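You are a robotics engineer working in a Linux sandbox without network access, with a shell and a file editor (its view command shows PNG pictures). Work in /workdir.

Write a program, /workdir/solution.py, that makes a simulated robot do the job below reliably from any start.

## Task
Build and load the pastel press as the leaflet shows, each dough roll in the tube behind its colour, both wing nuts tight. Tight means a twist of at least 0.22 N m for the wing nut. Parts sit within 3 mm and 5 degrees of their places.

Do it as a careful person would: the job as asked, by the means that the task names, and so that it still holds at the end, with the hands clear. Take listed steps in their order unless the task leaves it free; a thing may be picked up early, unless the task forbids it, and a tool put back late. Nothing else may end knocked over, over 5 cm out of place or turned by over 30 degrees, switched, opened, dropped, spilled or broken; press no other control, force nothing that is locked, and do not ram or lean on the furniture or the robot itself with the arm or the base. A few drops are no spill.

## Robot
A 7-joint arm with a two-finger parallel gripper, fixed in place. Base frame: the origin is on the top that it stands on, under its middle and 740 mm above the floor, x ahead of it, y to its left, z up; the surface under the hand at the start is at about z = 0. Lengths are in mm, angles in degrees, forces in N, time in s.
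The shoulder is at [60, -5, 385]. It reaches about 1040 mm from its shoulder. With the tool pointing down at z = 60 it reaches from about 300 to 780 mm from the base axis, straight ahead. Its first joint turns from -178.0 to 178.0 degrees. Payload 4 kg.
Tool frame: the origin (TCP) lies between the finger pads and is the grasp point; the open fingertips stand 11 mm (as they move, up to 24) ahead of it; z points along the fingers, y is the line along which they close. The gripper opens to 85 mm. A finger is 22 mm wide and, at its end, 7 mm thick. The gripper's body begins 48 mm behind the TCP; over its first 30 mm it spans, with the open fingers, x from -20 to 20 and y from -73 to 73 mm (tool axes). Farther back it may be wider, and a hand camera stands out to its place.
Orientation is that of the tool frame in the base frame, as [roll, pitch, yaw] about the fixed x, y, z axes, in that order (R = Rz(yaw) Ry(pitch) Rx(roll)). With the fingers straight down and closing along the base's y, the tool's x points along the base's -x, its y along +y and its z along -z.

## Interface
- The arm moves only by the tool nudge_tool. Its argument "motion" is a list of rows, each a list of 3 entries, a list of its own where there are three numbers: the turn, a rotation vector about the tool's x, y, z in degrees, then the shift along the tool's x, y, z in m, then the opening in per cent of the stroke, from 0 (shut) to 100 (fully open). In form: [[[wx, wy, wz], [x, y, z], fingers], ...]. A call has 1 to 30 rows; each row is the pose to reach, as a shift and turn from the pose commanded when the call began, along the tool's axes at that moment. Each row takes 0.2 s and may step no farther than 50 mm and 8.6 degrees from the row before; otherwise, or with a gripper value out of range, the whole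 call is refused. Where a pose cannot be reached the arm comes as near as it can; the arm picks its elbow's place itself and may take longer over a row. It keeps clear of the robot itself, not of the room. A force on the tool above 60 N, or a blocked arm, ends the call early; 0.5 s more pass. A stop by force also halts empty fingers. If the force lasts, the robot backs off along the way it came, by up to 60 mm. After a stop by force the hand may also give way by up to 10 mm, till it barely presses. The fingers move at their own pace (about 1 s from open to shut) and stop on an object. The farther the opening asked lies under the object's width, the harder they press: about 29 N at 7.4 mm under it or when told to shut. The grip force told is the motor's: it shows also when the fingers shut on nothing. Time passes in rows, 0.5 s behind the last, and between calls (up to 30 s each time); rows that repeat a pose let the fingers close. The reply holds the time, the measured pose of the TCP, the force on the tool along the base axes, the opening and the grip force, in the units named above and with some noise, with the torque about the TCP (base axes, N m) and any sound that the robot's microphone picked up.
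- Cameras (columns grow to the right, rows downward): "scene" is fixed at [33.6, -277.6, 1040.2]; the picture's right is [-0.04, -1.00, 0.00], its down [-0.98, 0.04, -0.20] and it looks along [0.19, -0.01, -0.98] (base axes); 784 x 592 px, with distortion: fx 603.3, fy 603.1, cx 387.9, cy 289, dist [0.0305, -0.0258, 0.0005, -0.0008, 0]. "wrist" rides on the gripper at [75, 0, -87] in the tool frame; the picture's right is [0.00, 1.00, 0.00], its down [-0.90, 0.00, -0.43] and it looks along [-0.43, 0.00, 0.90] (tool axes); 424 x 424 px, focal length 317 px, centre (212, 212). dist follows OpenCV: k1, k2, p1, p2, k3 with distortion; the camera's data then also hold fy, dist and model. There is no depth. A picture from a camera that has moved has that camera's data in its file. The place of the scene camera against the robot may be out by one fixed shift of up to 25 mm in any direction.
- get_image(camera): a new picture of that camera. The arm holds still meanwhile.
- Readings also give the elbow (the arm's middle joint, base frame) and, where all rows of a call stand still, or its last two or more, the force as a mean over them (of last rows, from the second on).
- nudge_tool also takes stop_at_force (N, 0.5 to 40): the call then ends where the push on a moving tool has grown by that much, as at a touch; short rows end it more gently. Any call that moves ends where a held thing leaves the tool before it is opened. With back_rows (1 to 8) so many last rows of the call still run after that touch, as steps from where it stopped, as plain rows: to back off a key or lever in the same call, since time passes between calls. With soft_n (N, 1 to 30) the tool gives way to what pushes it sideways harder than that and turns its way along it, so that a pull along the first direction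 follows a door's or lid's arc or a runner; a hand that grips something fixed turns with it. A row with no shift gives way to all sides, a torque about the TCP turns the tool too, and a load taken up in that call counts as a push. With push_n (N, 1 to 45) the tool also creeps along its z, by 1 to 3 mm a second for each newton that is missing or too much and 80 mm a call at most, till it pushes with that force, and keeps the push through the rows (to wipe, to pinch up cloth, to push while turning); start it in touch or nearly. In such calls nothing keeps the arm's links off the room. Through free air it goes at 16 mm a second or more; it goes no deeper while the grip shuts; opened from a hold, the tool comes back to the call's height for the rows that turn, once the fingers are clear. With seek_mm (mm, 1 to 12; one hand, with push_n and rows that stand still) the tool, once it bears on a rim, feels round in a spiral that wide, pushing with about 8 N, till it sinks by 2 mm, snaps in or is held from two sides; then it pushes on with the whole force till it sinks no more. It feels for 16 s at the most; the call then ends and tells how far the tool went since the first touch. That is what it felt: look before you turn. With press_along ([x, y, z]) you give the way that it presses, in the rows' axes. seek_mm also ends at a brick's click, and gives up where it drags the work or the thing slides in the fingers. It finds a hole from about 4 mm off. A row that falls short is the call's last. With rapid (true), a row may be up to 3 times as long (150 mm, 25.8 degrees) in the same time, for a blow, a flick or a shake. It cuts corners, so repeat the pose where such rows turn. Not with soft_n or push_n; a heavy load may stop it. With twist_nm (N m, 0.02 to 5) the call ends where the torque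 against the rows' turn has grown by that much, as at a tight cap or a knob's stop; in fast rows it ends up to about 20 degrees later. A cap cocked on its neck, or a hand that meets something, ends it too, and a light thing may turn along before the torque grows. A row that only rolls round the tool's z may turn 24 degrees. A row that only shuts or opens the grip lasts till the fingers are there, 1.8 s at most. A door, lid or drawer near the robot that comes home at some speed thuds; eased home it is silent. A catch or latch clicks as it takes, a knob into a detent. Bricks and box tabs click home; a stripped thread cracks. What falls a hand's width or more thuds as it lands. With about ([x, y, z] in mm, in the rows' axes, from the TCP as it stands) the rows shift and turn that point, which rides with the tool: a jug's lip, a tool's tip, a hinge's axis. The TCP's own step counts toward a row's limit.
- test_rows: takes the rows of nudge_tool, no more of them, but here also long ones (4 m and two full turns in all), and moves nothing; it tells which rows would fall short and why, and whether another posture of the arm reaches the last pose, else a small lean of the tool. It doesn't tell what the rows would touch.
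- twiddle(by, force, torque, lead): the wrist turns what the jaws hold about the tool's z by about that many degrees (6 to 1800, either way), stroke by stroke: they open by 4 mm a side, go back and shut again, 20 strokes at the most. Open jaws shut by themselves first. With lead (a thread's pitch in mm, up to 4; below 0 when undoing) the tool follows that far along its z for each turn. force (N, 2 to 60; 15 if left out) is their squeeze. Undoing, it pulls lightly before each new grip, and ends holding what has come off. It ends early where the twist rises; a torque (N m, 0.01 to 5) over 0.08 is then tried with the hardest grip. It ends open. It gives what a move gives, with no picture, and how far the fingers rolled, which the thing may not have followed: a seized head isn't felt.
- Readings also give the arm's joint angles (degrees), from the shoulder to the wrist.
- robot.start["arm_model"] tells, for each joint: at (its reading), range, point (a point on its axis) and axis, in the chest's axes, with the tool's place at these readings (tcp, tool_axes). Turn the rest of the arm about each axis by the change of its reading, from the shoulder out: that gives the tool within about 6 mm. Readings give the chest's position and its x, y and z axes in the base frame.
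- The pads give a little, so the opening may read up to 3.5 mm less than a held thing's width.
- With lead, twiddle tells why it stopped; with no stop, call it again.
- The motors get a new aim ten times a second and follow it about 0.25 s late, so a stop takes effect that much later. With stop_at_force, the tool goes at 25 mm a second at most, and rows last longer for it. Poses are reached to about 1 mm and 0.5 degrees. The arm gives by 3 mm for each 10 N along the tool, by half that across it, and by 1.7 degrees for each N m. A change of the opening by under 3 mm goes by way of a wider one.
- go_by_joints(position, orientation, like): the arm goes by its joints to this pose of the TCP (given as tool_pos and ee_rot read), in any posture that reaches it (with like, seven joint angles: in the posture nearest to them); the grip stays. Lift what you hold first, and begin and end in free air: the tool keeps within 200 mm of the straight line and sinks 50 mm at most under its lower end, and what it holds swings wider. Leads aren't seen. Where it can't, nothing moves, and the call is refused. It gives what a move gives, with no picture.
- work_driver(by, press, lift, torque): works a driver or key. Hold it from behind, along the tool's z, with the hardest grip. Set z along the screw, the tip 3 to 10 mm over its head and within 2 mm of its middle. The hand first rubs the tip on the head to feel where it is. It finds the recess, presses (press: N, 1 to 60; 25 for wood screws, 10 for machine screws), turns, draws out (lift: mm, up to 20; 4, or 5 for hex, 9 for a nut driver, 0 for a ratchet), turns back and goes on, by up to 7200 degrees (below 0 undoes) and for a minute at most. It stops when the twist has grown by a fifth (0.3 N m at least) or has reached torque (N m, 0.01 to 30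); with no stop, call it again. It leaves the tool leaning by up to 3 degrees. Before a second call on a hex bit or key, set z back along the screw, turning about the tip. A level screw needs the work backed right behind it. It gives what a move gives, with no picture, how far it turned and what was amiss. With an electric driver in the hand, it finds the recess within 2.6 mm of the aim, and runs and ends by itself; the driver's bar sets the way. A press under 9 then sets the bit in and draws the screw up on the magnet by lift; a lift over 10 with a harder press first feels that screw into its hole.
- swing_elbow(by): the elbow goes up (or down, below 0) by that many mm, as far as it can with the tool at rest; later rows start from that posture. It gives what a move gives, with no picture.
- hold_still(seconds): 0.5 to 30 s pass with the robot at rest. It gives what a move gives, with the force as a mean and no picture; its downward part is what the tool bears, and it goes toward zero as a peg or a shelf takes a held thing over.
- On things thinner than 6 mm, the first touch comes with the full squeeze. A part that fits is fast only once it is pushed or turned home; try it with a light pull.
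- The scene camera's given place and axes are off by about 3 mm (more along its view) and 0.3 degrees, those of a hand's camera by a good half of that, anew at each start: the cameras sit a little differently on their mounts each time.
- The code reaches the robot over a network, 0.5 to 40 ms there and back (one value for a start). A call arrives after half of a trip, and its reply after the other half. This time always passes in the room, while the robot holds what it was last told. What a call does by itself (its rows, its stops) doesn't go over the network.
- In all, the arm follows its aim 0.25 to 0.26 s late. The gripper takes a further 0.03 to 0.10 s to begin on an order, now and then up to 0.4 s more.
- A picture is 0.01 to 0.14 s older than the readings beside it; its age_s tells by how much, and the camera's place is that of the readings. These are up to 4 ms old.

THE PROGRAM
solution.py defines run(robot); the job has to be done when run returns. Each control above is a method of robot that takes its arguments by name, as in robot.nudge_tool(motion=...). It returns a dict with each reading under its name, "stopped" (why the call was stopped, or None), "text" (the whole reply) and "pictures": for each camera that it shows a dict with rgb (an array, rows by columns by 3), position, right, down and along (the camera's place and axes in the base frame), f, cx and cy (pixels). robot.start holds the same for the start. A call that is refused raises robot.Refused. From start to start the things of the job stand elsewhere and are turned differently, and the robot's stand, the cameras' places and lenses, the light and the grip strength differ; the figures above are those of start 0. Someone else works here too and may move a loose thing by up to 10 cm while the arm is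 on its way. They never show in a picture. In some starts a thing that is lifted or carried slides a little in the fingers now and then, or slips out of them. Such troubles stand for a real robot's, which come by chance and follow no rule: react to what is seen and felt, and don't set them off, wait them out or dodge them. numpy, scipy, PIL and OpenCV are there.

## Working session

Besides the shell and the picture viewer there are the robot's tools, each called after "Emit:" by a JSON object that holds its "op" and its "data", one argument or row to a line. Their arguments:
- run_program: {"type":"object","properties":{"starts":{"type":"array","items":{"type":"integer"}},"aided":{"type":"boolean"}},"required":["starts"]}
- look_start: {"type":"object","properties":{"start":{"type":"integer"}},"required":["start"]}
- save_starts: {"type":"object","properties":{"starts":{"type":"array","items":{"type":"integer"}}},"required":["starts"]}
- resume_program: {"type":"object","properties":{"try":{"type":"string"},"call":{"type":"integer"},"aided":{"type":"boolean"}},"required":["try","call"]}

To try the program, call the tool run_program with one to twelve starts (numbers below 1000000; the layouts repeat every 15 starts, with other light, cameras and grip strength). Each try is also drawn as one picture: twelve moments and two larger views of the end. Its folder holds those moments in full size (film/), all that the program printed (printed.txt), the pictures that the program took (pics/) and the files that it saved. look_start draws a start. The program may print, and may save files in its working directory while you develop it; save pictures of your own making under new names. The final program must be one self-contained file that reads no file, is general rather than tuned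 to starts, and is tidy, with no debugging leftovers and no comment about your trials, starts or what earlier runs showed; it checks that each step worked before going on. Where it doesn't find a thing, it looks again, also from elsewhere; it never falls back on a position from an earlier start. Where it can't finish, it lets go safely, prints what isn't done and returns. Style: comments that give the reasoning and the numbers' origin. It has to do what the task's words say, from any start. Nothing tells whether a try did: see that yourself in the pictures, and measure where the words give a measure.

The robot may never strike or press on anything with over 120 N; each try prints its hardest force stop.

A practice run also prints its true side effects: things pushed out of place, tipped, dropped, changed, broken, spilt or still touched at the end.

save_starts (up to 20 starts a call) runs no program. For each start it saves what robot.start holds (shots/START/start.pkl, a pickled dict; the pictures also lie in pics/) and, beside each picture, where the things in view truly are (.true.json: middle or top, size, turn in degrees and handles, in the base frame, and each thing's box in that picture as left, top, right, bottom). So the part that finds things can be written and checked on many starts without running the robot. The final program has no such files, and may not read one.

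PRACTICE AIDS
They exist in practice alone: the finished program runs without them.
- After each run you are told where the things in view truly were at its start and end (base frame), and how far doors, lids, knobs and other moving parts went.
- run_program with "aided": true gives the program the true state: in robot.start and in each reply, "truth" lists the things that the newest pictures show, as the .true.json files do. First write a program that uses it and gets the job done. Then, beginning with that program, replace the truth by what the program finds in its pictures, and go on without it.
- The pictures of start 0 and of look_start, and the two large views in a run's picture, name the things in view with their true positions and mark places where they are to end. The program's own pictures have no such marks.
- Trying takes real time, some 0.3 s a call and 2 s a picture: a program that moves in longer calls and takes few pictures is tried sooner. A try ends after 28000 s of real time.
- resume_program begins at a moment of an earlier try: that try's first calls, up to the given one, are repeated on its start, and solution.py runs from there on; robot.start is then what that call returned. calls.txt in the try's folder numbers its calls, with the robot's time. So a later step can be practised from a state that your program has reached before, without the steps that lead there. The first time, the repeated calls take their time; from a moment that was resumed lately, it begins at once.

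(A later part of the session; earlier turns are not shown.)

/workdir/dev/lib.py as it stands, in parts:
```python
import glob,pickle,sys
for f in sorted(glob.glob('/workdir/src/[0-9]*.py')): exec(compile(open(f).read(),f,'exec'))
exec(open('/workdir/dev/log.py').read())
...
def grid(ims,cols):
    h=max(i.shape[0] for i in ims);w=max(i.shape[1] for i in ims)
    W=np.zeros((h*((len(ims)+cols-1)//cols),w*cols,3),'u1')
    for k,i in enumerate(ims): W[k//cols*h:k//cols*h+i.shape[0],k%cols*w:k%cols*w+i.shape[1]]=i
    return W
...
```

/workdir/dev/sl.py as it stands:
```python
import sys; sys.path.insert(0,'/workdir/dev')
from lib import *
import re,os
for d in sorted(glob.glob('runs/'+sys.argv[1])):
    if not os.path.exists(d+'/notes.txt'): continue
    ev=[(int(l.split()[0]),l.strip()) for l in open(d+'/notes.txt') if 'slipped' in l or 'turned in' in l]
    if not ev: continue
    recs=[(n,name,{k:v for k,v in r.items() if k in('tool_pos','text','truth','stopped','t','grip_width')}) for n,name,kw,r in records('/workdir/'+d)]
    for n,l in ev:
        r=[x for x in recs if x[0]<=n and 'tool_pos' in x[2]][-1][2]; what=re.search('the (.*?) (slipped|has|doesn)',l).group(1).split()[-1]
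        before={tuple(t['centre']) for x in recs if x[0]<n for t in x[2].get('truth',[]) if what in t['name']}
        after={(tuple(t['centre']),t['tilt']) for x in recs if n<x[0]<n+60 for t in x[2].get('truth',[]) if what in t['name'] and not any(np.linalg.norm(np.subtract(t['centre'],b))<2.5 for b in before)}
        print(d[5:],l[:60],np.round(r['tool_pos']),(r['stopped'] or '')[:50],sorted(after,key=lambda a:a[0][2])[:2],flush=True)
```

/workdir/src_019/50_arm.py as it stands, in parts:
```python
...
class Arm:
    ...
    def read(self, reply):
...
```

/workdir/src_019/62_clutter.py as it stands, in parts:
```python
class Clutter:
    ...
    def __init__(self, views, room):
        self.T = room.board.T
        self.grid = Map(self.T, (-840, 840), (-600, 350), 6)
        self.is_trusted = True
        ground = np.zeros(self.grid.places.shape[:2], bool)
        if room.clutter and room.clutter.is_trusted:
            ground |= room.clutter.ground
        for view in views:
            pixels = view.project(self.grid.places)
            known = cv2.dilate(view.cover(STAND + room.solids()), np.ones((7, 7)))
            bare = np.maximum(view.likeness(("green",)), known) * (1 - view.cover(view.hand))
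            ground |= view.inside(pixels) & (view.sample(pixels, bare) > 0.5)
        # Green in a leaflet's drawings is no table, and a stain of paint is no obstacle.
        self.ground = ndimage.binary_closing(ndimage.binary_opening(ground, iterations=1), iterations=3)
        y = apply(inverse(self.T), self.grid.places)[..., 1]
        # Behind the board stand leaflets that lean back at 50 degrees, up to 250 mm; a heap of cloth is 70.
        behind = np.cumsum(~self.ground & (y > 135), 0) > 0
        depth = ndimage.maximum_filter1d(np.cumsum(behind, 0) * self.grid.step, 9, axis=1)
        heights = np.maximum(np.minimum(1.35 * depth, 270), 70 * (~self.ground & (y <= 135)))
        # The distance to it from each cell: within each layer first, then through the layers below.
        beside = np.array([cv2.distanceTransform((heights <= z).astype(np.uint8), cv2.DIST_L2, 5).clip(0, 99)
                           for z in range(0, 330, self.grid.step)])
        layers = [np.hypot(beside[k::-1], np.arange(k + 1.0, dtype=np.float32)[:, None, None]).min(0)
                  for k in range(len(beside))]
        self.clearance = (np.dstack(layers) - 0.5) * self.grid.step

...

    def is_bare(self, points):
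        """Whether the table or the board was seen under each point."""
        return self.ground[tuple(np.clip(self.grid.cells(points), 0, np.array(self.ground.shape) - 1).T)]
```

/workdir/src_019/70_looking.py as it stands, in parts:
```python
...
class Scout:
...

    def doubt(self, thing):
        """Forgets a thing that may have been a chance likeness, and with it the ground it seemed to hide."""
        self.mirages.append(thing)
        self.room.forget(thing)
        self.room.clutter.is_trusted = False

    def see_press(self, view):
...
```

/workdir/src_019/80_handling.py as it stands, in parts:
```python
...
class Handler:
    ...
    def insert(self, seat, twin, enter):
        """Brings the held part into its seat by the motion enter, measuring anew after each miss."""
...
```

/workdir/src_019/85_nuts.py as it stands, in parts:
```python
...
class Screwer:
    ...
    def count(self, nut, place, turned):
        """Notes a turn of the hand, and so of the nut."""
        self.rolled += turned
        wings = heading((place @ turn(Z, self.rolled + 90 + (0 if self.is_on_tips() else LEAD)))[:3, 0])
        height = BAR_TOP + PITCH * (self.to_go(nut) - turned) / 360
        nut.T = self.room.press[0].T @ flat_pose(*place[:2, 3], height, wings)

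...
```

```bash
cd /workdir && python3 - <<'E'
import sys; sys.path.insert(0,'dev')
def sub(f,a,b):
    p='/workdir/src/'+f; s=open(p).read(); assert s.count(a)==1,(f,a,s.count(a)); open(p,'w').write(s.replace(a,b))
sub('62_clutter.py',"        self.is_trusted = True\n","")
sub('62_clutter.py',"        if room.clutter and room.clutter.is_trusted:\n","        if room.clutter:\n")
sub('62_clutter.py',"    def is_bare(self, points):",'''    def doubt(self, thing):
        """Takes back the ground that a thing seemed to hide: aslant, that reaches 60 mm beyond it."""
        self.ground &= np.linalg.norm(self.grid.places - thing.middle, axis=2) > thing.model.radius + 60

    def is_bare(self, points):''')
sub('70_looking.py',"        self.room.clutter.is_trusted = False\n","        self.room.clutter.doubt(thing)\n")
E
cat src/65_hand.py src/80_handling.py
```

```text
# ---------------------------------------------------------------------------
# The hand: moving through the room with or without a part.
# ---------------------------------------------------------------------------

class Hand:
    def __init__(self, arm, room):
        self.arm, self.room = arm, room
        self.held = None        # the thing between the fingers
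        self.grip = None        # the tool's pose in that thing's frame
        self.face = None        # where the pads bear on it
        self.bumped = False     # whether it has met anything since it was gripped

    def load(self):
        return Load(self.arm.opening, self.held, self.grip)

    def holding(self):
        """Whether the part still keeps the fingers from closing as far as they were asked to."""
        return (self.held is not None and "left the tool" not in (self.arm.stopped or "")
                and self.arm.opening > self.arm.asked + 0.45 * self.face.squeeze)

    def mind_the_part(self):
        if self.held:
            self.held.T = self.arm.T @ inverse(self.grip)
            if not self.holding():
                raise Trouble(f"the {self.held} slipped out of the fingers")

    def travel(self, T, roughly=False):
        """Goes to a pose in free air, round whatever is known to be in the way."""
        arm = self.arm
        for attempt in range(2 if roughly else 3):
            if attempt or self.drift() > 25:
                self.straighten()
            way = self.room.way(arm.aim, T, self.load(), 32 if self.held else 45)
            if way is None:
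                snap('noway', T)  #dev
                raise Trouble("there is no free way")
            arrived = arm.follow(way)
            self.mind_the_part()
            if arrived:
                return
            note('travel short', arm.stopped, arm.joints)  #dev
            if arm.stopped:
                raise Trouble(f"the arm was {arm.stopped}")
        if not roughly:
            raise Trouble("the arm can't get there")

    def drift(self):
        """How far the arm's posture is from the one that the ways are planned with."""
        planned = self.room.kinematics.joints(self.arm.T)
        return 0 if planned is None else (np.abs(planned - self.arm.joints) * (0, 0, 0.55, 0, 0.55, 0, 1)).max()

    def rise(self, level):
        """Takes the hand and its load up over that level; False if that can't be done."""
        corners = self.room.way_up(self.arm.aim, self.load(), level)
        return corners is not None and all(self.arm.line(T) for T in corners[1:])

    def straighten(self):
        """Takes the planned posture again, high up, since the tool may stray meanwhile."""
        note('straighten', self.arm.joints)  #dev
        arm = self.arm
        if self.rise(SAFE_LEVEL + 50):
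            unwound = straight(arm.aim, arm.aim @ turn(Z, 0.4 * arm.joints[6]))
            if abs(arm.joints[6]) > 160 and self.room.clear(unwound, self.load(), 8):
                arm.follow(unwound)
            if self.room.kinematics.slack(arm.aim) > 0:
                try:
                    arm.by_joints(arm.aim)
                except arm.robot.Refused:
                    pass        # the present posture has to do
        self.mind_the_part()

    def feel(self, T, force, step):
        """Goes straight to T, that many mm a row; False if it met something with that force first."""
        arrived = self.arm.line(T, step, stop_at_force=force)
        self.mind_the_part()
        if not arrived and not self.arm.stopped:
            raise Trouble("the arm can't get there")
        return arrived

    def go(self, T, step=12.0):
        """Goes straight to T, where nothing should be in the way."""
        arrived = self.arm.line(T, step)
        self.mind_the_part()
        if not arrived:
            raise Trouble(f"the arm was {self.arm.stopped}" if self.arm.stopped else "the arm can't get there")

    def let_go(self):
        """Opens the fingers just clear of the part, and draws them back along themselves."""
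        self.arm.set_fingers(self.arm.opening + 9)
        self.held = None
        # After a push the arm may end some mm off, which does no harm here.
        if not self.arm.line(self.arm.T @ shift(0, 0, -45), 12) and self.arm.stopped:
            raise Trouble(f"the arm was {self.arm.stopped}")

    def camera(self, T):
        """The hand camera as it would stand with the tool at T."""
        lens, hiding = self.arm.lens, hand_in_view(T, self.arm.opening)
        if self.held:
            hiding += [s.moved(T @ inverse(self.grip)) for s in self.held.model.solids]
        return Camera(T @ MOUNT, lens.focal, lens.centre, lens.size, hiding)

    def picture(self):
        """A picture from the hand camera, in which what the hand holds counts as part of the hand."""
        view = self.arm.picture()
        if self.held:
            self.held.T = view.tool @ inverse(self.grip)
            view.hand = view.hand + self.held.solids()
        return view

    def see_grip(self, view, lifted=True):
        """Measures how the part lies in the fingers; False if the view doesn't show it there.

        To the camera, a small part that sits lower looks much like one that sits farther back. So
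        its place along the pads is taken before it is lifted, and only how far it slid down after.
        A long part may swing by its own weight, a small one only when it is bumped.
        """
        thing, tool = self.held, view.tool
        hand, view.hand = view.hand, hand_in_view(tool, self.arm.opening)
        is_long = thing.model.radius > 40
        # Flat pads let it swing about the line that joins them; one taken askew may turn flat against them.
        askew = 0.2 + abs(angle_between(thing.T[:3, 2], tool[:3, 1]) - 90)
        if lifted:
            spread = (1.5 if is_long else 0.05, 0.2, 0.8, askew, 2 if is_long or self.bumped else 0.1, askew)
            down = unit(tool[2, 1] * tool[:3, 1] - Z)
            slips = [(slide * down, 0) for slide in np.arange(0, 16, 1.5)]
            if is_long or self.bumped:
                slides = (0, 3, 6, 9) if is_long else (-2, 0, 2)
                slips += [(slide * down, swing) for slide in slides for swing in (-12, -8, -4, 4, 8, 12)]
        else:
            spread = (1.0, 0.3, 0.5 if is_long else 0.05, askew, 0.1, 1 if is_long else 0.1)
            slips = [(x * tool[:3, 0], 0) for x in (0, -1.5, 1.5)]
        pads, options = apply(tool, (0, 0, 16)), []
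        hiding = [] if lifted else self.room.rack_top(thing)
        for n, (slide, swing) in enumerate(slips):
            T = moved_about(thing.T, pads, np.r_[slide, swing * tool[:3, 1]])
            T = fit([view], thing.model, T, spread, hiding, (4, 2.5, 1.5, 1.5), tool[:3, :3], pads)
            # Most often nothing has slipped, so anything else has to fit clearly better.
            options.append((support([view], thing.model, T, hiding)[0] - 0.07 * (n > 0), T))
        score, T = max(options, key=lambda option: option[0])
        note('in hand' if lifted else 'gripped', '%.2f %.2f'%(options[0][0], score), np.r_[difference(tool @ shift(0, 0, 16), T @ inverse(thing.T) @ tool @ shift(0, 0, 16))], truly(thing))  #dev
        show('hand', view, [Thing(thing.model, T)])  #dev
        view.hand = hand
        # The pads hide all but a dozen points of a small part's edges.
        is_there = score > (0.25 if is_long else 0.14)
        if is_there:
            thing.T, self.grip = T, inverse(T) @ tool
        return is_there


# ---------------------------------------------------------------------------
# Handling: taking a part up, and leaving it on the table or in the press.
# ---------------------------------------------------------------------------

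# Where a part is aimed at each attempt, in mm from its seat: a hole takes it from about 1.3 mm off.
# The first number is along the camera's view, where the measures are least sure.
ATTEMPTS = ((0, 0), (0, 0), (1.2, 0), (-1.2, 0), (0, 1.2), (0, -1.2))
SEATED = 2.2            # by touch a part's height is known this well; the lowest rim is 4 mm high


def apart(A, B):
    """How far two poses differ at most, in mm or degrees."""
    return np.abs(np.r_[difference(A, B)]).max()


class Handler:
    def __init__(self, scout, planner):
        self.scout, self.planner, self.finder = scout, planner, scout.finder
        self.hand, self.arm, self.room = scout.hand, scout.arm, scout.room

    def pick(self, thing, grip):
        """Takes the thing up. False if a last look shows it elsewhere, so that the grip has to be chosen anew."""
        arm, hand, face = self.arm, self.hand, grip.face
        thing.T = grip.T
        hover = grip.T @ grip.G @ shift(0, 0, -HOVER)
        arm.set_fingers(grip.opening)
        hand.travel(hover)
        view = hand.picture()
        score = self.finder.refine([view], thing, (7, 5, 3, 2, 1.5, 1.5))
        note('hover', thing, score, np.r_[difference(grip.T, thing.T)], truly(thing))  #dev
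        show('hover', view, [thing])  #dev
        if score < SURE:
            thing.T = grip.T
            self.scout.confirm(thing)
        tool = thing.T @ grip.G
        if apart(tool, grip.T @ grip.G) > 2.5:
            return False
        if score < SURE:
            hand.travel(hover)
        self.planner.failed.append(tool)        # till it has worked
        hand.go(tool @ shift(0, 0, -45))
        if not (hand.feel(tool @ shift(0, 0, -4), 5, 5) and hand.feel(tool, 5, 2)):
            raise Trouble(f"the hand met something on its way to the {thing}")
        # Closing centres the part between the pads and turns it flat against them; other misses stay.
        (x, _, z), (_, tilt, _) = difference(tool, arm.T)
        arm.set_fingers(face.width - face.squeeze)
        note('closed', arm.opening, arm.force, np.r_[difference(tool, arm.T)])  #dev
        hand.held, hand.grip, hand.face = thing, grip.G @ shift(x, 0, z) @ turn(Y, tilt), face
        hand.bumped = False
        is_gripped = hand.holding() and arm.opening < face.width + 3
        # Taken by its second face, a part is all but hidden, and it is only going to be set down.
        if not (is_gripped and (hand.see_grip(hand.picture(), lifted=False) or face is not FACES[thing.model][0])):
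            hand.let_go()
            raise Trouble(f"the fingers didn't close right on the {thing}")
        # The heaviest part weighs 8 N.
        if not hand.feel(shift(0, 0, LIFT) @ arm.aim, 25, 5):
            hand.let_go()
            raise Trouble(f"the {thing} is caught on something")
        note('lifted', arm.opening, arm.force, arm.torque)  #dev
        self.planner.failed.pop()
        return True

    def set_down(self, stop, twin):
        """Leaves the held part at a stop on the table, by touch."""
        hand, thing = self.hand, self.hand.held
        hand.travel(stop.raised(LIFT) @ stop.T @ twin @ hand.grip)
        hand.see_grip(hand.picture())
        home = stop.T @ twin @ hand.grip
        if hand.feel(stop.raised(8) @ home, 2.5, 3):
            hand.feel(stop.raised(-6) @ home, 2.5, 1)
        note('set down', np.r_[difference(home, self.arm.T)], self.arm.force)  #dev
        thing.T, thing.is_propped = stop.T @ twin, False
        hand.let_go()

    def put_aside(self):
        """Sets the held part down wherever and however that is easiest."""
        hand, thing = self.hand, self.hand.held
        self.planner.memory, best = {}, (np.inf, None, None)
        for stance in STANCES[thing.model]:
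            for stop in islice(self.planner.spots(thing, *stance), 12):
                stop.drop = 4       # in case it has slid up between the fingers
                cost, twin = self.planner.best_place(thing, hand.face, hand.grip, stop, best[0])
                if twin is not None:
                    best = cost, stop, twin
        if best[1] is None:
            raise Trouble(f"there is no place to set the {thing} down")
        self.set_down(*best[1:])

    def vantage(self, over):
        """The pose near that one from which the camera sees most of the press past the held part."""
        hand, base = self.hand, self.room.press[0]
        ahead, aside = unit(over[:3, 0] * (1, 1, 0)), unit(over[:3, 1] * (1, 1, 0))
        steps = [(x, y) for x in (0, 30) for y in (-55, 55)] if hand.held.model.radius > 40 else []
        load, best = hand.load(), (-1, over)
        for T in [over] + [pose(x * ahead + y * aside + 15 * Z) @ over for x, y in steps]:
            if self.room.free([T], load, 10):
                camera = hand.camera(T)
                points = apply(base.T, BASE.contour(apply(inverse(base.T), camera.eye))[0])
                best = max(best, (camera.sees(points, self.room.solids(hand.held)).sum(), T), key=lambda entry: entry[0])
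        return best[1]

    def aim(self, seat, twin):
        """Measures the held part and its seat in one picture, so that the camera's errors cancel."""
        hand, holder, thing = self.hand, seat.holder, self.hand.held
        before = hand.grip
        for is_last in (False, True):
            hand.travel(self.vantage(seat.raised(seat.entry + LIFT) @ seat.T @ twin @ hand.grip))
            view = hand.picture()
            if not hand.see_grip(view):
                raise Trouble(f"the {thing} doesn't lie right in the fingers")
            if self.scout.see_press(view) or is_last:
                break
            self.scout.measure_press()
        if holder.model is not BASE:
            # The block has half a millimetre of play on the studs, and a tube as much in the block.
            T = fit([view], holder.model, holder.T, (0.8, 0.8, 0.05, 0.03, 0.03, 0.3),
                    self.room.solids(holder, thing), (3, 2, 1.5, 1.5))
            note('holder', np.r_[difference(holder.T, T)])  #dev
            holder.T = T
        show('aim', view, self.room.press)  #dev
        tool = seat.T @ twin @ hand.grip
        if apart(before, hand.grip) > 3 and self.planner.place_cost(thing, hand.face, tool, hand.grip, seat) == np.inf:
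            raise Trouble(f"the {thing} has turned in the fingers")

    def height(self, seat, home):
        """How far the held part is over its seat, if it is seated with the tool at home."""
        return (self.arm.T - home)[:3, 3] @ seat.holder.T[:3, 2]

    def descend(self, seat, home, stages):
        """Goes down by stages (height, force, mm a row); False if the part met something."""
        return all(self.hand.feel(seat.raised(height) @ home, force, step)
                   for height, force, step in stages if height < self.height(seat, home) - 0.5)

    def lower(self, seat, home):
        """Lets the held part down into its seat by touch and leaves it there; False if it is stopped short."""
        arm, thing, up = self.arm, self.hand.held, seat.holder.T[:3, 2]
        # Slowly past the rim, faster along the way in, and slowly to the floor.
        stages = [(seat.entry + 3, 4, 3), (seat.entry - 4, 3, 0.6), (max(seat.drop, 4), 5, 3), (seat.drop or -6, 4, 1)]
        self.hand.go(seat.raised(seat.entry + 15) @ home)
        untouched = self.descend(seat, home, stages)
        # A roll is too soft to be rubbed round a rim.
        if not untouched and self.height(seat, home) > seat.drop + SEATED and thing.model is not ROLL:
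            note('blocked', self.height(seat, home), arm.force)  #dev
            arm.yield_to([(0 * Z, 0 * Z)] * 3, push_n=8, seek_mm=3, press_along=list(-up @ arm.T[:3, :3]))
            self.hand.mind_the_part()
            height = self.height(seat, home)
            note('seek', height, arm.stopped, np.r_[difference(seat.raised(height) @ home, arm.T)])  #dev
            if SEATED < height < seat.entry - 2:
                home = pose(arm.T[:3, 3] - height * up, home[:3, :3])
                untouched = self.descend(seat, home, stages)
        note('down', self.height(seat, home), untouched, arm.force, np.r_[difference(home, arm.T)][:2])  #dev
        if self.height(seat, home) < seat.drop + SEATED and (seat.drop or not untouched):
            self.room.forget(thing)
            self.hand.let_go()
            return True
        self.hand.go(seat.raised(seat.entry + LIFT - self.height(seat, home)) @ arm.aim, 6)
        if untouched:
            self.room.forget(seat.floor)
            raise Trouble(f"there is nothing under the {thing}")
        return False

    def insert(self, seat, twin, enter):
        """Brings the held part into its seat by the motion enter, measuring anew after each miss."""
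        hand, thing = self.hand, self.hand.held
        for attempt, (x, y) in enumerate(ATTEMPTS):
            if attempt == 2:
                self.scout.measure_press()
            self.aim(seat, twin)
            home = seat.T @ twin @ hand.grip
            if enter(seat, pose(apply(turn(Z, heading(home[:3, 1]) + 90), (x, y, 0))) @ home):
                return
            hand.bumped = True
        raise Trouble(f"the {thing} doesn't go in")
```

```bash
cd /workdir && cat src/82_sliding.py && sed -n 1,75p src/60_finding.py && grep -n "def " src/60_finding.py src/50_arm.py && python3 dev/sl.py '019_*' 2>&1 | cut -c1-200 | tail -12
```

```text
# ---------------------------------------------------------------------------
# The press base: where the arm can't work upright over it, it is slid by a stud.
# ---------------------------------------------------------------------------

ROOMY, CRAMPED = 10.0, 2.0      # the slack that is aimed for, and the least that will do
STUD_OPENING = 28.0


class Slider:
    def __init__(self, scout):
        self.scout, self.hand, self.arm, self.room = scout, scout.hand, scout.arm, scout.room

    def slacks(self, T):
        """The arm's slack with the tool upright over the tubes and studs of a base at T."""
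        kinematics = self.room.kinematics
        places = [(x, 0, TUBE_TOP) for x in BORES] + [(x, 0, STUD_TOP) for x in STUDS]
        tools = [T @ pose(place) @ turn(Y, 180) for place in places]
        return np.array([kinematics.slack(kinematics.centred(tool)) for tool in tools])

    @staticmethod
    def dragged(T, stud, move):
        """The base's pose after that stud has been moved: the other end trails behind."""
        near, far = apply(T, stud * X), apply(T, -stud * X)
        return moved_about(T, near, np.r_[move, 0, 0, heading(near + move - far) - heading(near - far)])

    def drags(self):
        """The moves of a stud that help and sweep nothing away, as (stud, move), the best first."""
        room, base = self.room, self.room.press[0]
        foot, options = BASE.surface[BASE.surface[:, 2] < SLAB_TOP], []
        shortfall = np.maximum(ROOMY - self.slacks(base.T), 0).mean()
        for stud, way, length in product(STUDS, range(0, 360, 20), range(10, 51, 10)):
            move = apply(turn(Z, way), length * X)
            cost = np.maximum(ROOMY - self.slacks(self.dragged(base.T, stud, move)), 0).mean() + 0.06 * length
            if cost < shortfall:
                options.append((cost, stud, move))
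        solids = STAND + room.fixed[-1:] + room.solids(room.board, *room.press)
        # It slides up and down the board's edge if it lies across that already, but can't climb it.
        if room.levels(apply(base.T, foot), *room.press).max() < 1:
            solids += room.board.solids()
        margins = [min(solid.distance(apply(base.T, foot)).min() - 0.5, 10) for solid in solids]
        for _, stud, move in sorted(options, key=lambda option: option[0]):
            swept = np.vstack([apply(self.dragged(base.T, stud, share * move), foot) for share in (0.25, 0.5, 0.75, 1)])
            if all(solid.distance(swept).min() > margin for solid, margin in zip(solids, margins)):
                yield stud, move

    def stud_grip(self, stud, move):
        """The tool's pose for dragging that stud, or None. A low grip tips the base least."""
        room, load, options = self.room, Load(STUD_OPENING), []
        for z, lean, bearing in product((75, 90, 105, 125), range(-40, 41, 10), range(0, 360, 20)):
            tool = room.press[0].T @ flat_pose(stud, 0, z, bearing) @ turn(Y, 180 + lean)
            slack = min(room.kinematics.slack(T) for T in (tool, pose(move) @ tool))
            if slack > 0:
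                options.append((z + abs(lean) + 2 * max(20 - slack, 0), tool))
        for _, tool in sorted(options, key=lambda option: option[0]):
            approach = [tool @ shift(0, 0, -back) for back in (0, 12, 28, 45, HOVER)]
            onward = straight(tool, pose(move) @ tool) + [pose(move) @ T for T in approach]
            if room.free(approach, load, 4) and room.free(onward, load, 6, *room.press) and room.way_up(approach[-1], load):
                return tool
        return None

    def drag(self, stud, move, tool):
        arm, hand, room = self.arm, self.hand, self.room
        G = inverse(room.press[0].T) @ tool
        arm.set_fingers(STUD_OPENING)
        hand.travel(tool @ shift(0, 0, -HOVER))
        self.scout.see_press(hand.picture())
        if not hand.feel(room.press[0].T @ G, 5, 4):
            raise Trouble("the hand met something on its way to a stud")
        arm.set_fingers(0)
        start, width = arm.T, arm.opening
        if width > 6:
            arm.line(pose(move) @ arm.aim, 3, stop_at_force=30)
            room.move_press(self.dragged(room.press[0].T, stud, (arm.T - start)[:3, 3] * (1, 1, 0)))
        note('dragged', stud, move, width, arm.opening, (arm.T - start)[:3, 3], arm.force, arm.torque, arm.stopped)  #dev
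        arm.set_fingers(STUD_OPENING)
        hand.go(arm.T @ shift(0, 0, -HOVER))
        self.scout.measure_press()

    def make_room(self):
        """Slides the press no farther than is needed, if at all."""
        for _ in range(5):
            if self.slacks(self.room.press[0].T).min() > CRAMPED:
                return
            plans = ((stud, move, self.stud_grip(stud, move)) for stud, move in islice(self.drags(), 12))
            plan = next((plan for plan in plans if plan[2] is not None), None)
            note('cramped', self.slacks(self.room.press[0].T), plan and plan[:2])  #dev
            if plan is None:
                return      # the first parts may go in with a leaning hand, and free the way
            self.drag(*plan)
# ---------------------------------------------------------------------------
# Finding: colours tell where a part may be, and its edges tell whether it is.
# ---------------------------------------------------------------------------

COLOURS = {BASE: ("green",), SLAB: ("white",), BLOCK: ("walnut",), BAR: ("steel",),
           TUBE: ("brass",), ROLL: DOUGH, RAM: ("black",), NUT: ("steel",)}
NUT_TOP = np.vstack([circle(0, 0, NUT_HEIGHT, r, 3)[0] for r in (7, 10)]
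                    + [line((12 * side, 0, 20), (22 * side, 0, 22), 1)[0] for side in (-1, 1)])
LABEL = box((-80, 80), (-9.5, 9.5), (-1, 1))    # the strip with the colour chips


def stance(model, rotation):
    """The pose in which the part, turned like that, rests on z = 0 with its middle over the origin."""
    T = rotation @ pose(-model.middle)
    return shift(0, 0, -apply(T, model.surface)[:, 2].min()) @ T


# The ways a part can rest, each with the turn about the vertical after which it looks the same.
# A ram lies on its head's rim and its stem's end, 3.5 mm lower over 26 mm: 7.7 degrees.
STANCES = {model: [(stance(model, np.eye(4)), 0 if model.is_round else 180)] for model in COLOURS}
STANCES[TUBE].append((stance(TUBE, turn(Y, 90)), 180))
STANCES[ROLL].append((stance(ROLL, turn(Y, 90)), 180))
STANCES[RAM] += [(stance(RAM, turn(Y, 180)), 0), (stance(RAM, turn(Y, 82.3)), 360)]


def colours_of(thing):
    return (thing.colour,) if thing.colour else COLOURS[thing.model]


class Map:
    """A level grid of places, for pooling what several views show."""

    def __init__(self, T, x, y, step):
        self.T, self.step = T, step
        u, v = np.meshgrid(np.arange(*x, step), np.arange(*y, step))
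        self.places = apply(T, np.dstack([u, v, 0 * u]))

    def cells(self, points):
        """Row and column of the places nearest to the points."""
        corner = apply(inverse(self.T), self.places[0, 0])
        return np.round((apply(inverse(self.T), points) - corner)[..., 1::-1] / self.step).astype(int)

    def holds(self, point):
        cell = self.cells(point)
        return (cell >= 0).all() and (cell < self.places.shape[:2]).all()

    def pool(self, views, hidden, colours, z):
        """The mean likeness at that height over the views, and where any of them sees it.

        Views agree on a place only if it is in the thing, so this is about its cross-section.
        """
        total, count = np.zeros((2,) + self.places.shape[:2], np.float32)
        for view, mask in zip(views, hidden):
            pixels = view.project(self.places + z * Z)
            seen = view.inside(pixels) & (view.sample(pixels, mask) == 0)
            total += seen * view.sample(pixels, view.likeness(colours))
            count += seen
        return total / np.maximum(count, 1), count > 0

    def match(self, layers, yaws, count):
        """The best places and yaws for a pattern: [(picture, solid, weight in it, weight round it)]."""
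        reach = int((max(np.linalg.norm(s.T[:2, 3]) + np.hypot(*s.half[:2]) for _, s, _, _ in layers) + 15) / self.step)
        u, v = np.meshgrid(*[np.arange(-reach, reach + 1) * self.step] * 2)
        best, turned = np.zeros((2,) + self.places.shape[:2])
        for yaw in yaws:
            score = 0
            for picture, solid, inside, around in layers:
                grid = apply(turn(Z, -yaw), np.dstack([u, v, 0 * u])) + solid.T[2, 3] * Z
                distance = solid.distance(grid)
                inner, ring = distance < 0, (distance > 3) & (distance < 15)
                kernel = inside * inner / inner.sum() + around * ring / ring.sum()
                score += cv2.filter2D(picture, -1, kernel.astype(np.float32), borderType=cv2.BORDER_CONSTANT)
            best, turned = np.maximum(best, score), np.where(score > best, yaw, turned)
        peaks = np.argwhere((best == ndimage.maximum_filter(best, int(20 / self.step) | 1)) & (best > 0.15))
        peaks = sorted(map(tuple, peaks), key=lambda i: -best[i])[:count]
src/60_finding.py:12:def stance(model, rotation):
src/60_finding.py:26:def colours_of(thing):
src/60_finding.py:33:    def __init__(self, T, x, y, step):
src/60_finding.py:38:    def cells(self, points):
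src/60_finding.py:43:    def holds(self, point):
src/60_finding.py:47:    def pool(self, views, hidden, colours, z):
src/60_finding.py:60:    def match(self, layers, yaws, count):
src/60_finding.py:79:def find_board(views):
src/60_finding.py:99:def colour_match(views, thing, others):
src/60_finding.py:125:    def __init__(self, room):
src/60_finding.py:128:    def others(self, thing):
src/60_finding.py:131:    def facing(self, views, thing):
src/60_finding.py:136:    def underside(self, thing):
src/60_finding.py:145:    def rested(self, thing):
src/60_finding.py:160:    def leanings(self, model, seed):
src/60_finding.py:175:    def refine(self, views, thing, reaches=(5, 3, 2, 1.5, 1.5)):
src/60_finding.py:185:    def score(self, views, thing):
src/60_finding.py:190:    def seeds(self, views, model, colours, grid, count):
src/60_finding.py:210:    def blots(self, views, model, colour, grid, count):
src/60_finding.py:224:    def confusing(self, thing):
src/60_finding.py:232:    def colour_maps(views, colours, hiding):
src/60_finding.py:238:    def centred(self, views, maps, model, seed, rest, yaws):
src/60_finding.py:253:    def slants(self, views, thing):
src/60_finding.py:272:    def refine_freely(self, views, thing):
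src/60_finding.py:285:    def candidates(self, views, model, colour, grid, count):
src/50_arm.py:9:def straight(A, B, step=25.0):
src/50_arm.py:19:    def __init__(self, robot):
src/50_arm.py:33:    def read(self, reply):
src/50_arm.py:42:    def nudge(self, rows, **options):
src/50_arm.py:51:    def call(self, poses, **options):
src/50_arm.py:56:    def arrive(self, goal, axes):
src/50_arm.py:66:    def yield_to(self, rows, **options):
src/50_arm.py:71:    def roll(self, degrees, step, **options):
src/50_arm.py:77:    def by_joints(self, T):
src/50_arm.py:84:    def follow(self, poses, **options):
src/50_arm.py:98:    def line(self, T, step=25.0, **options):
src/50_arm.py:101:    def set_fingers(self, opening):
src/50_arm.py:107:    def picture(self, camera="wrist"):
019_start60 450 t1056 TROUBLE the wing nut slipped out of the fingers [ 325. -202.  200.] stopped in row 9: the held thing left the tool; th []
019_start62 94 t243 TROUBLE the tube slipped out of the fingers [ 584. -161.   96.] stopped in row 8: the held thing left the tool; th [((586.0, -161.0, 64.0), 0), ((363.0, -54.0, 70.0), 0)]
019_start64 397 t869 TROUBLE the wing nut slipped out of the fingers [ 342. -393.   64.] stopped in row 8: the held thing left the tool; th []
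019_start69 50 t151 TROUBLE the block slipped out of the fingers [262. 705. 193.] stopped in row 7: the held thing left the tool; th [((263.0, 708.0, 19.0), 0), ((217.0, 450.0, 53.0), 0)]
```

```bash
cd /workdir && sed -n 125,184p src/60_finding.py && sed -n 15,115p src/50_arm.py
```

```text
    def __init__(self, room):
        self.room = room

    def others(self, thing):
        return STAND + self.room.solids(thing, self.room.board, self.room.rack)

    def facing(self, views, thing):
        """The views that show some of the thing."""
        points = apply(thing.T, thing.model.surface[::7])
        return [v for v in views if v.sees(points, STAND).mean() > 0.25]

    def underside(self, thing):
        """The thing's lowest points, and the levels of what lies under them."""
        points = apply(thing.T, thing.model.surface)
        if thing.model.radius > 40:
            low = points[thing.model.surface[:, 2] < 0.5]
        else:
            low = points[points[:, 2] < points[:, 2].min() + 1.5]
        return low, np.full(len(low), BOARD_TOP) if self.room.in_rack(thing) else self.room.levels(low, thing)

    def rested(self, thing):
        """The thing's pose set on what lies under it, and how far from that it may be."""
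        if thing.is_propped:
            return thing.T, (6, 6, 6, 10, 10, 10)
        low, levels = self.underside(thing)
        if thing.model.radius > 40 and (np.ptp(levels) > 1 or thing.model is BASE):
            return thing.T, (6, 6, 3, 4, 4, 6)
        rest = min((rest for rest, _ in STANCES[thing.model]), key=lambda R: abs(R[2, 2] - thing.T[2, 2]))
        along = thing.T @ inverse(rest)
        T = flat_pose(*thing.middle[:2], np.median(levels), heading(along[:3, 0])) @ rest
        # Only a lying part can well bridge two levels.
        bridging = np.ptp(levels) > 1 and abs(T[2, 2]) < 0.5
        spin = 0.01 if thing.model.is_round and abs(T[2, 2]) > 0.9 else 10     # it can't be seen then
        return T, (6, 6, 3, 8, 8, spin) if bridging else (6, 6, 0.4, 0.05, 0.05, spin)

    def leanings(self, model, seed):
        """The poses in which a long part may rest there: flat, or tipped over an edge under it."""
        low, levels = self.underside(Thing(model, seed))
        low = np.c_[low[:, :2] - seed[:2, 3], np.ones(len(low))]
        downhill = unit(-(levels - levels.mean()) @ low[:, :2])
        poses = []
        # Its underside is the plane over all these levels that is lowest at its weight, which is
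        # tried 8 mm to either side as its place is not sure yet.
        for weight in (-8 * downhill, 8 * downhill):
            gx, gy, z = optimize.linprog([*weight, 1], -low, -levels, bounds=[(-0.5, 0.5)] * 2 + [(0, 99)]).x
            T = pose((*seed[:2, 3], z)) @ turn(np.degrees(np.arctan([gy, -gx, 0]))) @ pose(axes=seed[:3, :3])
            if not poses or np.abs(T - poses[0]).max() > 0.05:
                poses.append(T)
        return poses

    def refine(self, views, thing, reaches=(5, 3, 2, 1.5, 1.5)):
        """Fits the thing to the views; gives how well it then matches them, up to 1."""
        others = self.others(thing)
        for stage in (reaches[:-2], reaches[-2:]):
            T, spread = self.rested(thing)
            if len(views) == 1:
                spread = np.minimum(spread, (6, 6, 1, 0.3, 0.3, 10))    # one view tells little of height and tilt
            thing.T = fit(views, thing.model, T, spread, others + self.room.rack_top(thing), stage)
        return self.score(views, thing)


class Arm:
    """The robot, with its newest readings."""

    def __init__(self, robot):
        self.robot = robot
        start = robot.start
        self.kinematics = Kinematics(start["arm_model"], np.array(start["chest position"]))
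        self.lens = View(start["pictures"]["wrist"])
        self.correction = np.eye(4)     # of the hand camera's given pose
        self.cast = 0.0                 # of its colours
        # The tool's reading lies a fixed fraction of a mm off the frame of the camera's poses.
        self.offset = self.lens.tool[:3, 3] - start["tool_pos"]
        self.read(start)
        self.asked = min(self.opening, STROKE)
        self.aim = self.T               # where the motors' present order takes a free tool
        self.axes = self.T[:3, :3]      # of that order itself, along which the rows count

    def read(self, reply):
        axes = Rotation.from_euler("xyz", reply["ee_rot"], degrees=True).as_matrix()
        self.T = pose(reply["tool_pos"] + self.offset, axes)
        self.opening = reply["grip_width"]
        self.force = np.array(reply.get("mean force", reply["contact_force"]))
        self.torque = np.array(reply["wrist_torque"])
        self.joints = np.array(reply["joint angles"])
        self.stopped = reply["stopped"]

    def nudge(self, rows, **options):
        """One call of rows (turn, shift in mm), with the fingers left as they were asked."""
        motion = [[list(map(float, rotation)), [float(v) / 1000 for v in move], 100 * self.asked / STROKE]
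                  for rotation, move in rows]
        try:
            self.read(self.robot.nudge_tool(motion=motion, **options))
        except self.robot.Refused as refusal:
            raise Trouble(f"a move was refused: {refusal}") from refusal

    def call(self, poses, **options):
        """One call through the poses. True if the last one was reached."""
        self.nudge([(difference(self.aim, T)[1], (T - self.aim)[:3, 3] @ self.axes) for T in poses], **options)
        return self.arrive(poses[-1], self.axes @ self.aim[:3, :3].T @ poses[-1][:3, :3])

    def arrive(self, goal, axes):
        miss, twist = (np.linalg.norm(v) for v in difference(goal, self.T))
        if self.stopped or miss > 6 or twist > 3:
            self.aim, self.axes = self.T, self.T[:3, :3]
            return False
        # A move ends with a steady error and a fresh one of about 0.4 mm. Taking over less than
        # half of each small miss learns the first without chasing the second.
        self.aim, self.axes = between(goal, self.T, 0.4 if miss < 1.8 else 0.8), axes
        return True

    def yield_to(self, rows, **options):
        """A call in which something holds the tool, so that a miss says nothing about the arm."""
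        self.nudge(rows, **options)
        self.aim, self.axes = self.T, self.T[:3, :3]

    def roll(self, degrees, step, **options):
        """Rolls the tool about its z by up to 180 degrees, that many a row; gives how far it came."""
        before, n = self.T, int(abs(degrees) / step + 0.999)
        self.yield_to([(degrees * min(k / n, 1) * Z, 0 * Z) for k in range(1, n + 3)], **options)
        return (difference(before, self.T)[1][2] - degrees / 2 + 180) % 360 - 180 + degrees / 2

    def by_joints(self, T):
        """Goes to T in the posture that the ways are planned with; rows let the elbow drift."""
        angles = Rotation.from_matrix(T[:3, :3]).as_euler("xyz", degrees=True)
        self.read(self.robot.go_by_joints(position=list(T[:3, 3] - self.offset), orientation=list(angles),
                                          like=list(self.kinematics.joints(T))))
        return self.arrive(T, T[:3, :3])

    def follow(self, poses, **options):
        """Goes through any number of poses and comes to rest; False if stopped on the way."""
        while poses:
            # Taking over a miss must not make the first row too long, and a turn vector ends at 180.
            poses = straight(self.aim, poses[0], 48) + poses[1:]
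            n = 1
            while n < min(len(poses), 28) and np.linalg.norm(difference(self.aim, poses[n])[1]) < 165:
                n += 1
            # The last row is held, so that the arm is at rest when the readings are taken.
            if not self.call(poses[:n] + [poses[n - 1]] * 2, **options):
                return False
            poses = poses[n:]
        return True

    def line(self, T, step=25.0, **options):
        return self.follow(straight(self.aim, T, step), **options)

    def set_fingers(self, opening):
        opens, self.asked = opening > self.opening, float(np.clip(opening, 0, STROKE))
        self.nudge([(0 * Z, 0 * Z)] * 2)
        if opens:
            self.aim = pose(self.T[:3, 3], self.aim[:3, :3])     # the tool is free now

    def picture(self, camera="wrist"):
        view = View(self.robot.get_image(camera=camera)["pictures"][camera])
        if camera == "wrist":
            view.T = view.given @ self.correction
            view.remove_cast(self.cast)
            view.hand = hand_in_view(view.tool, self.opening)
        return view
```

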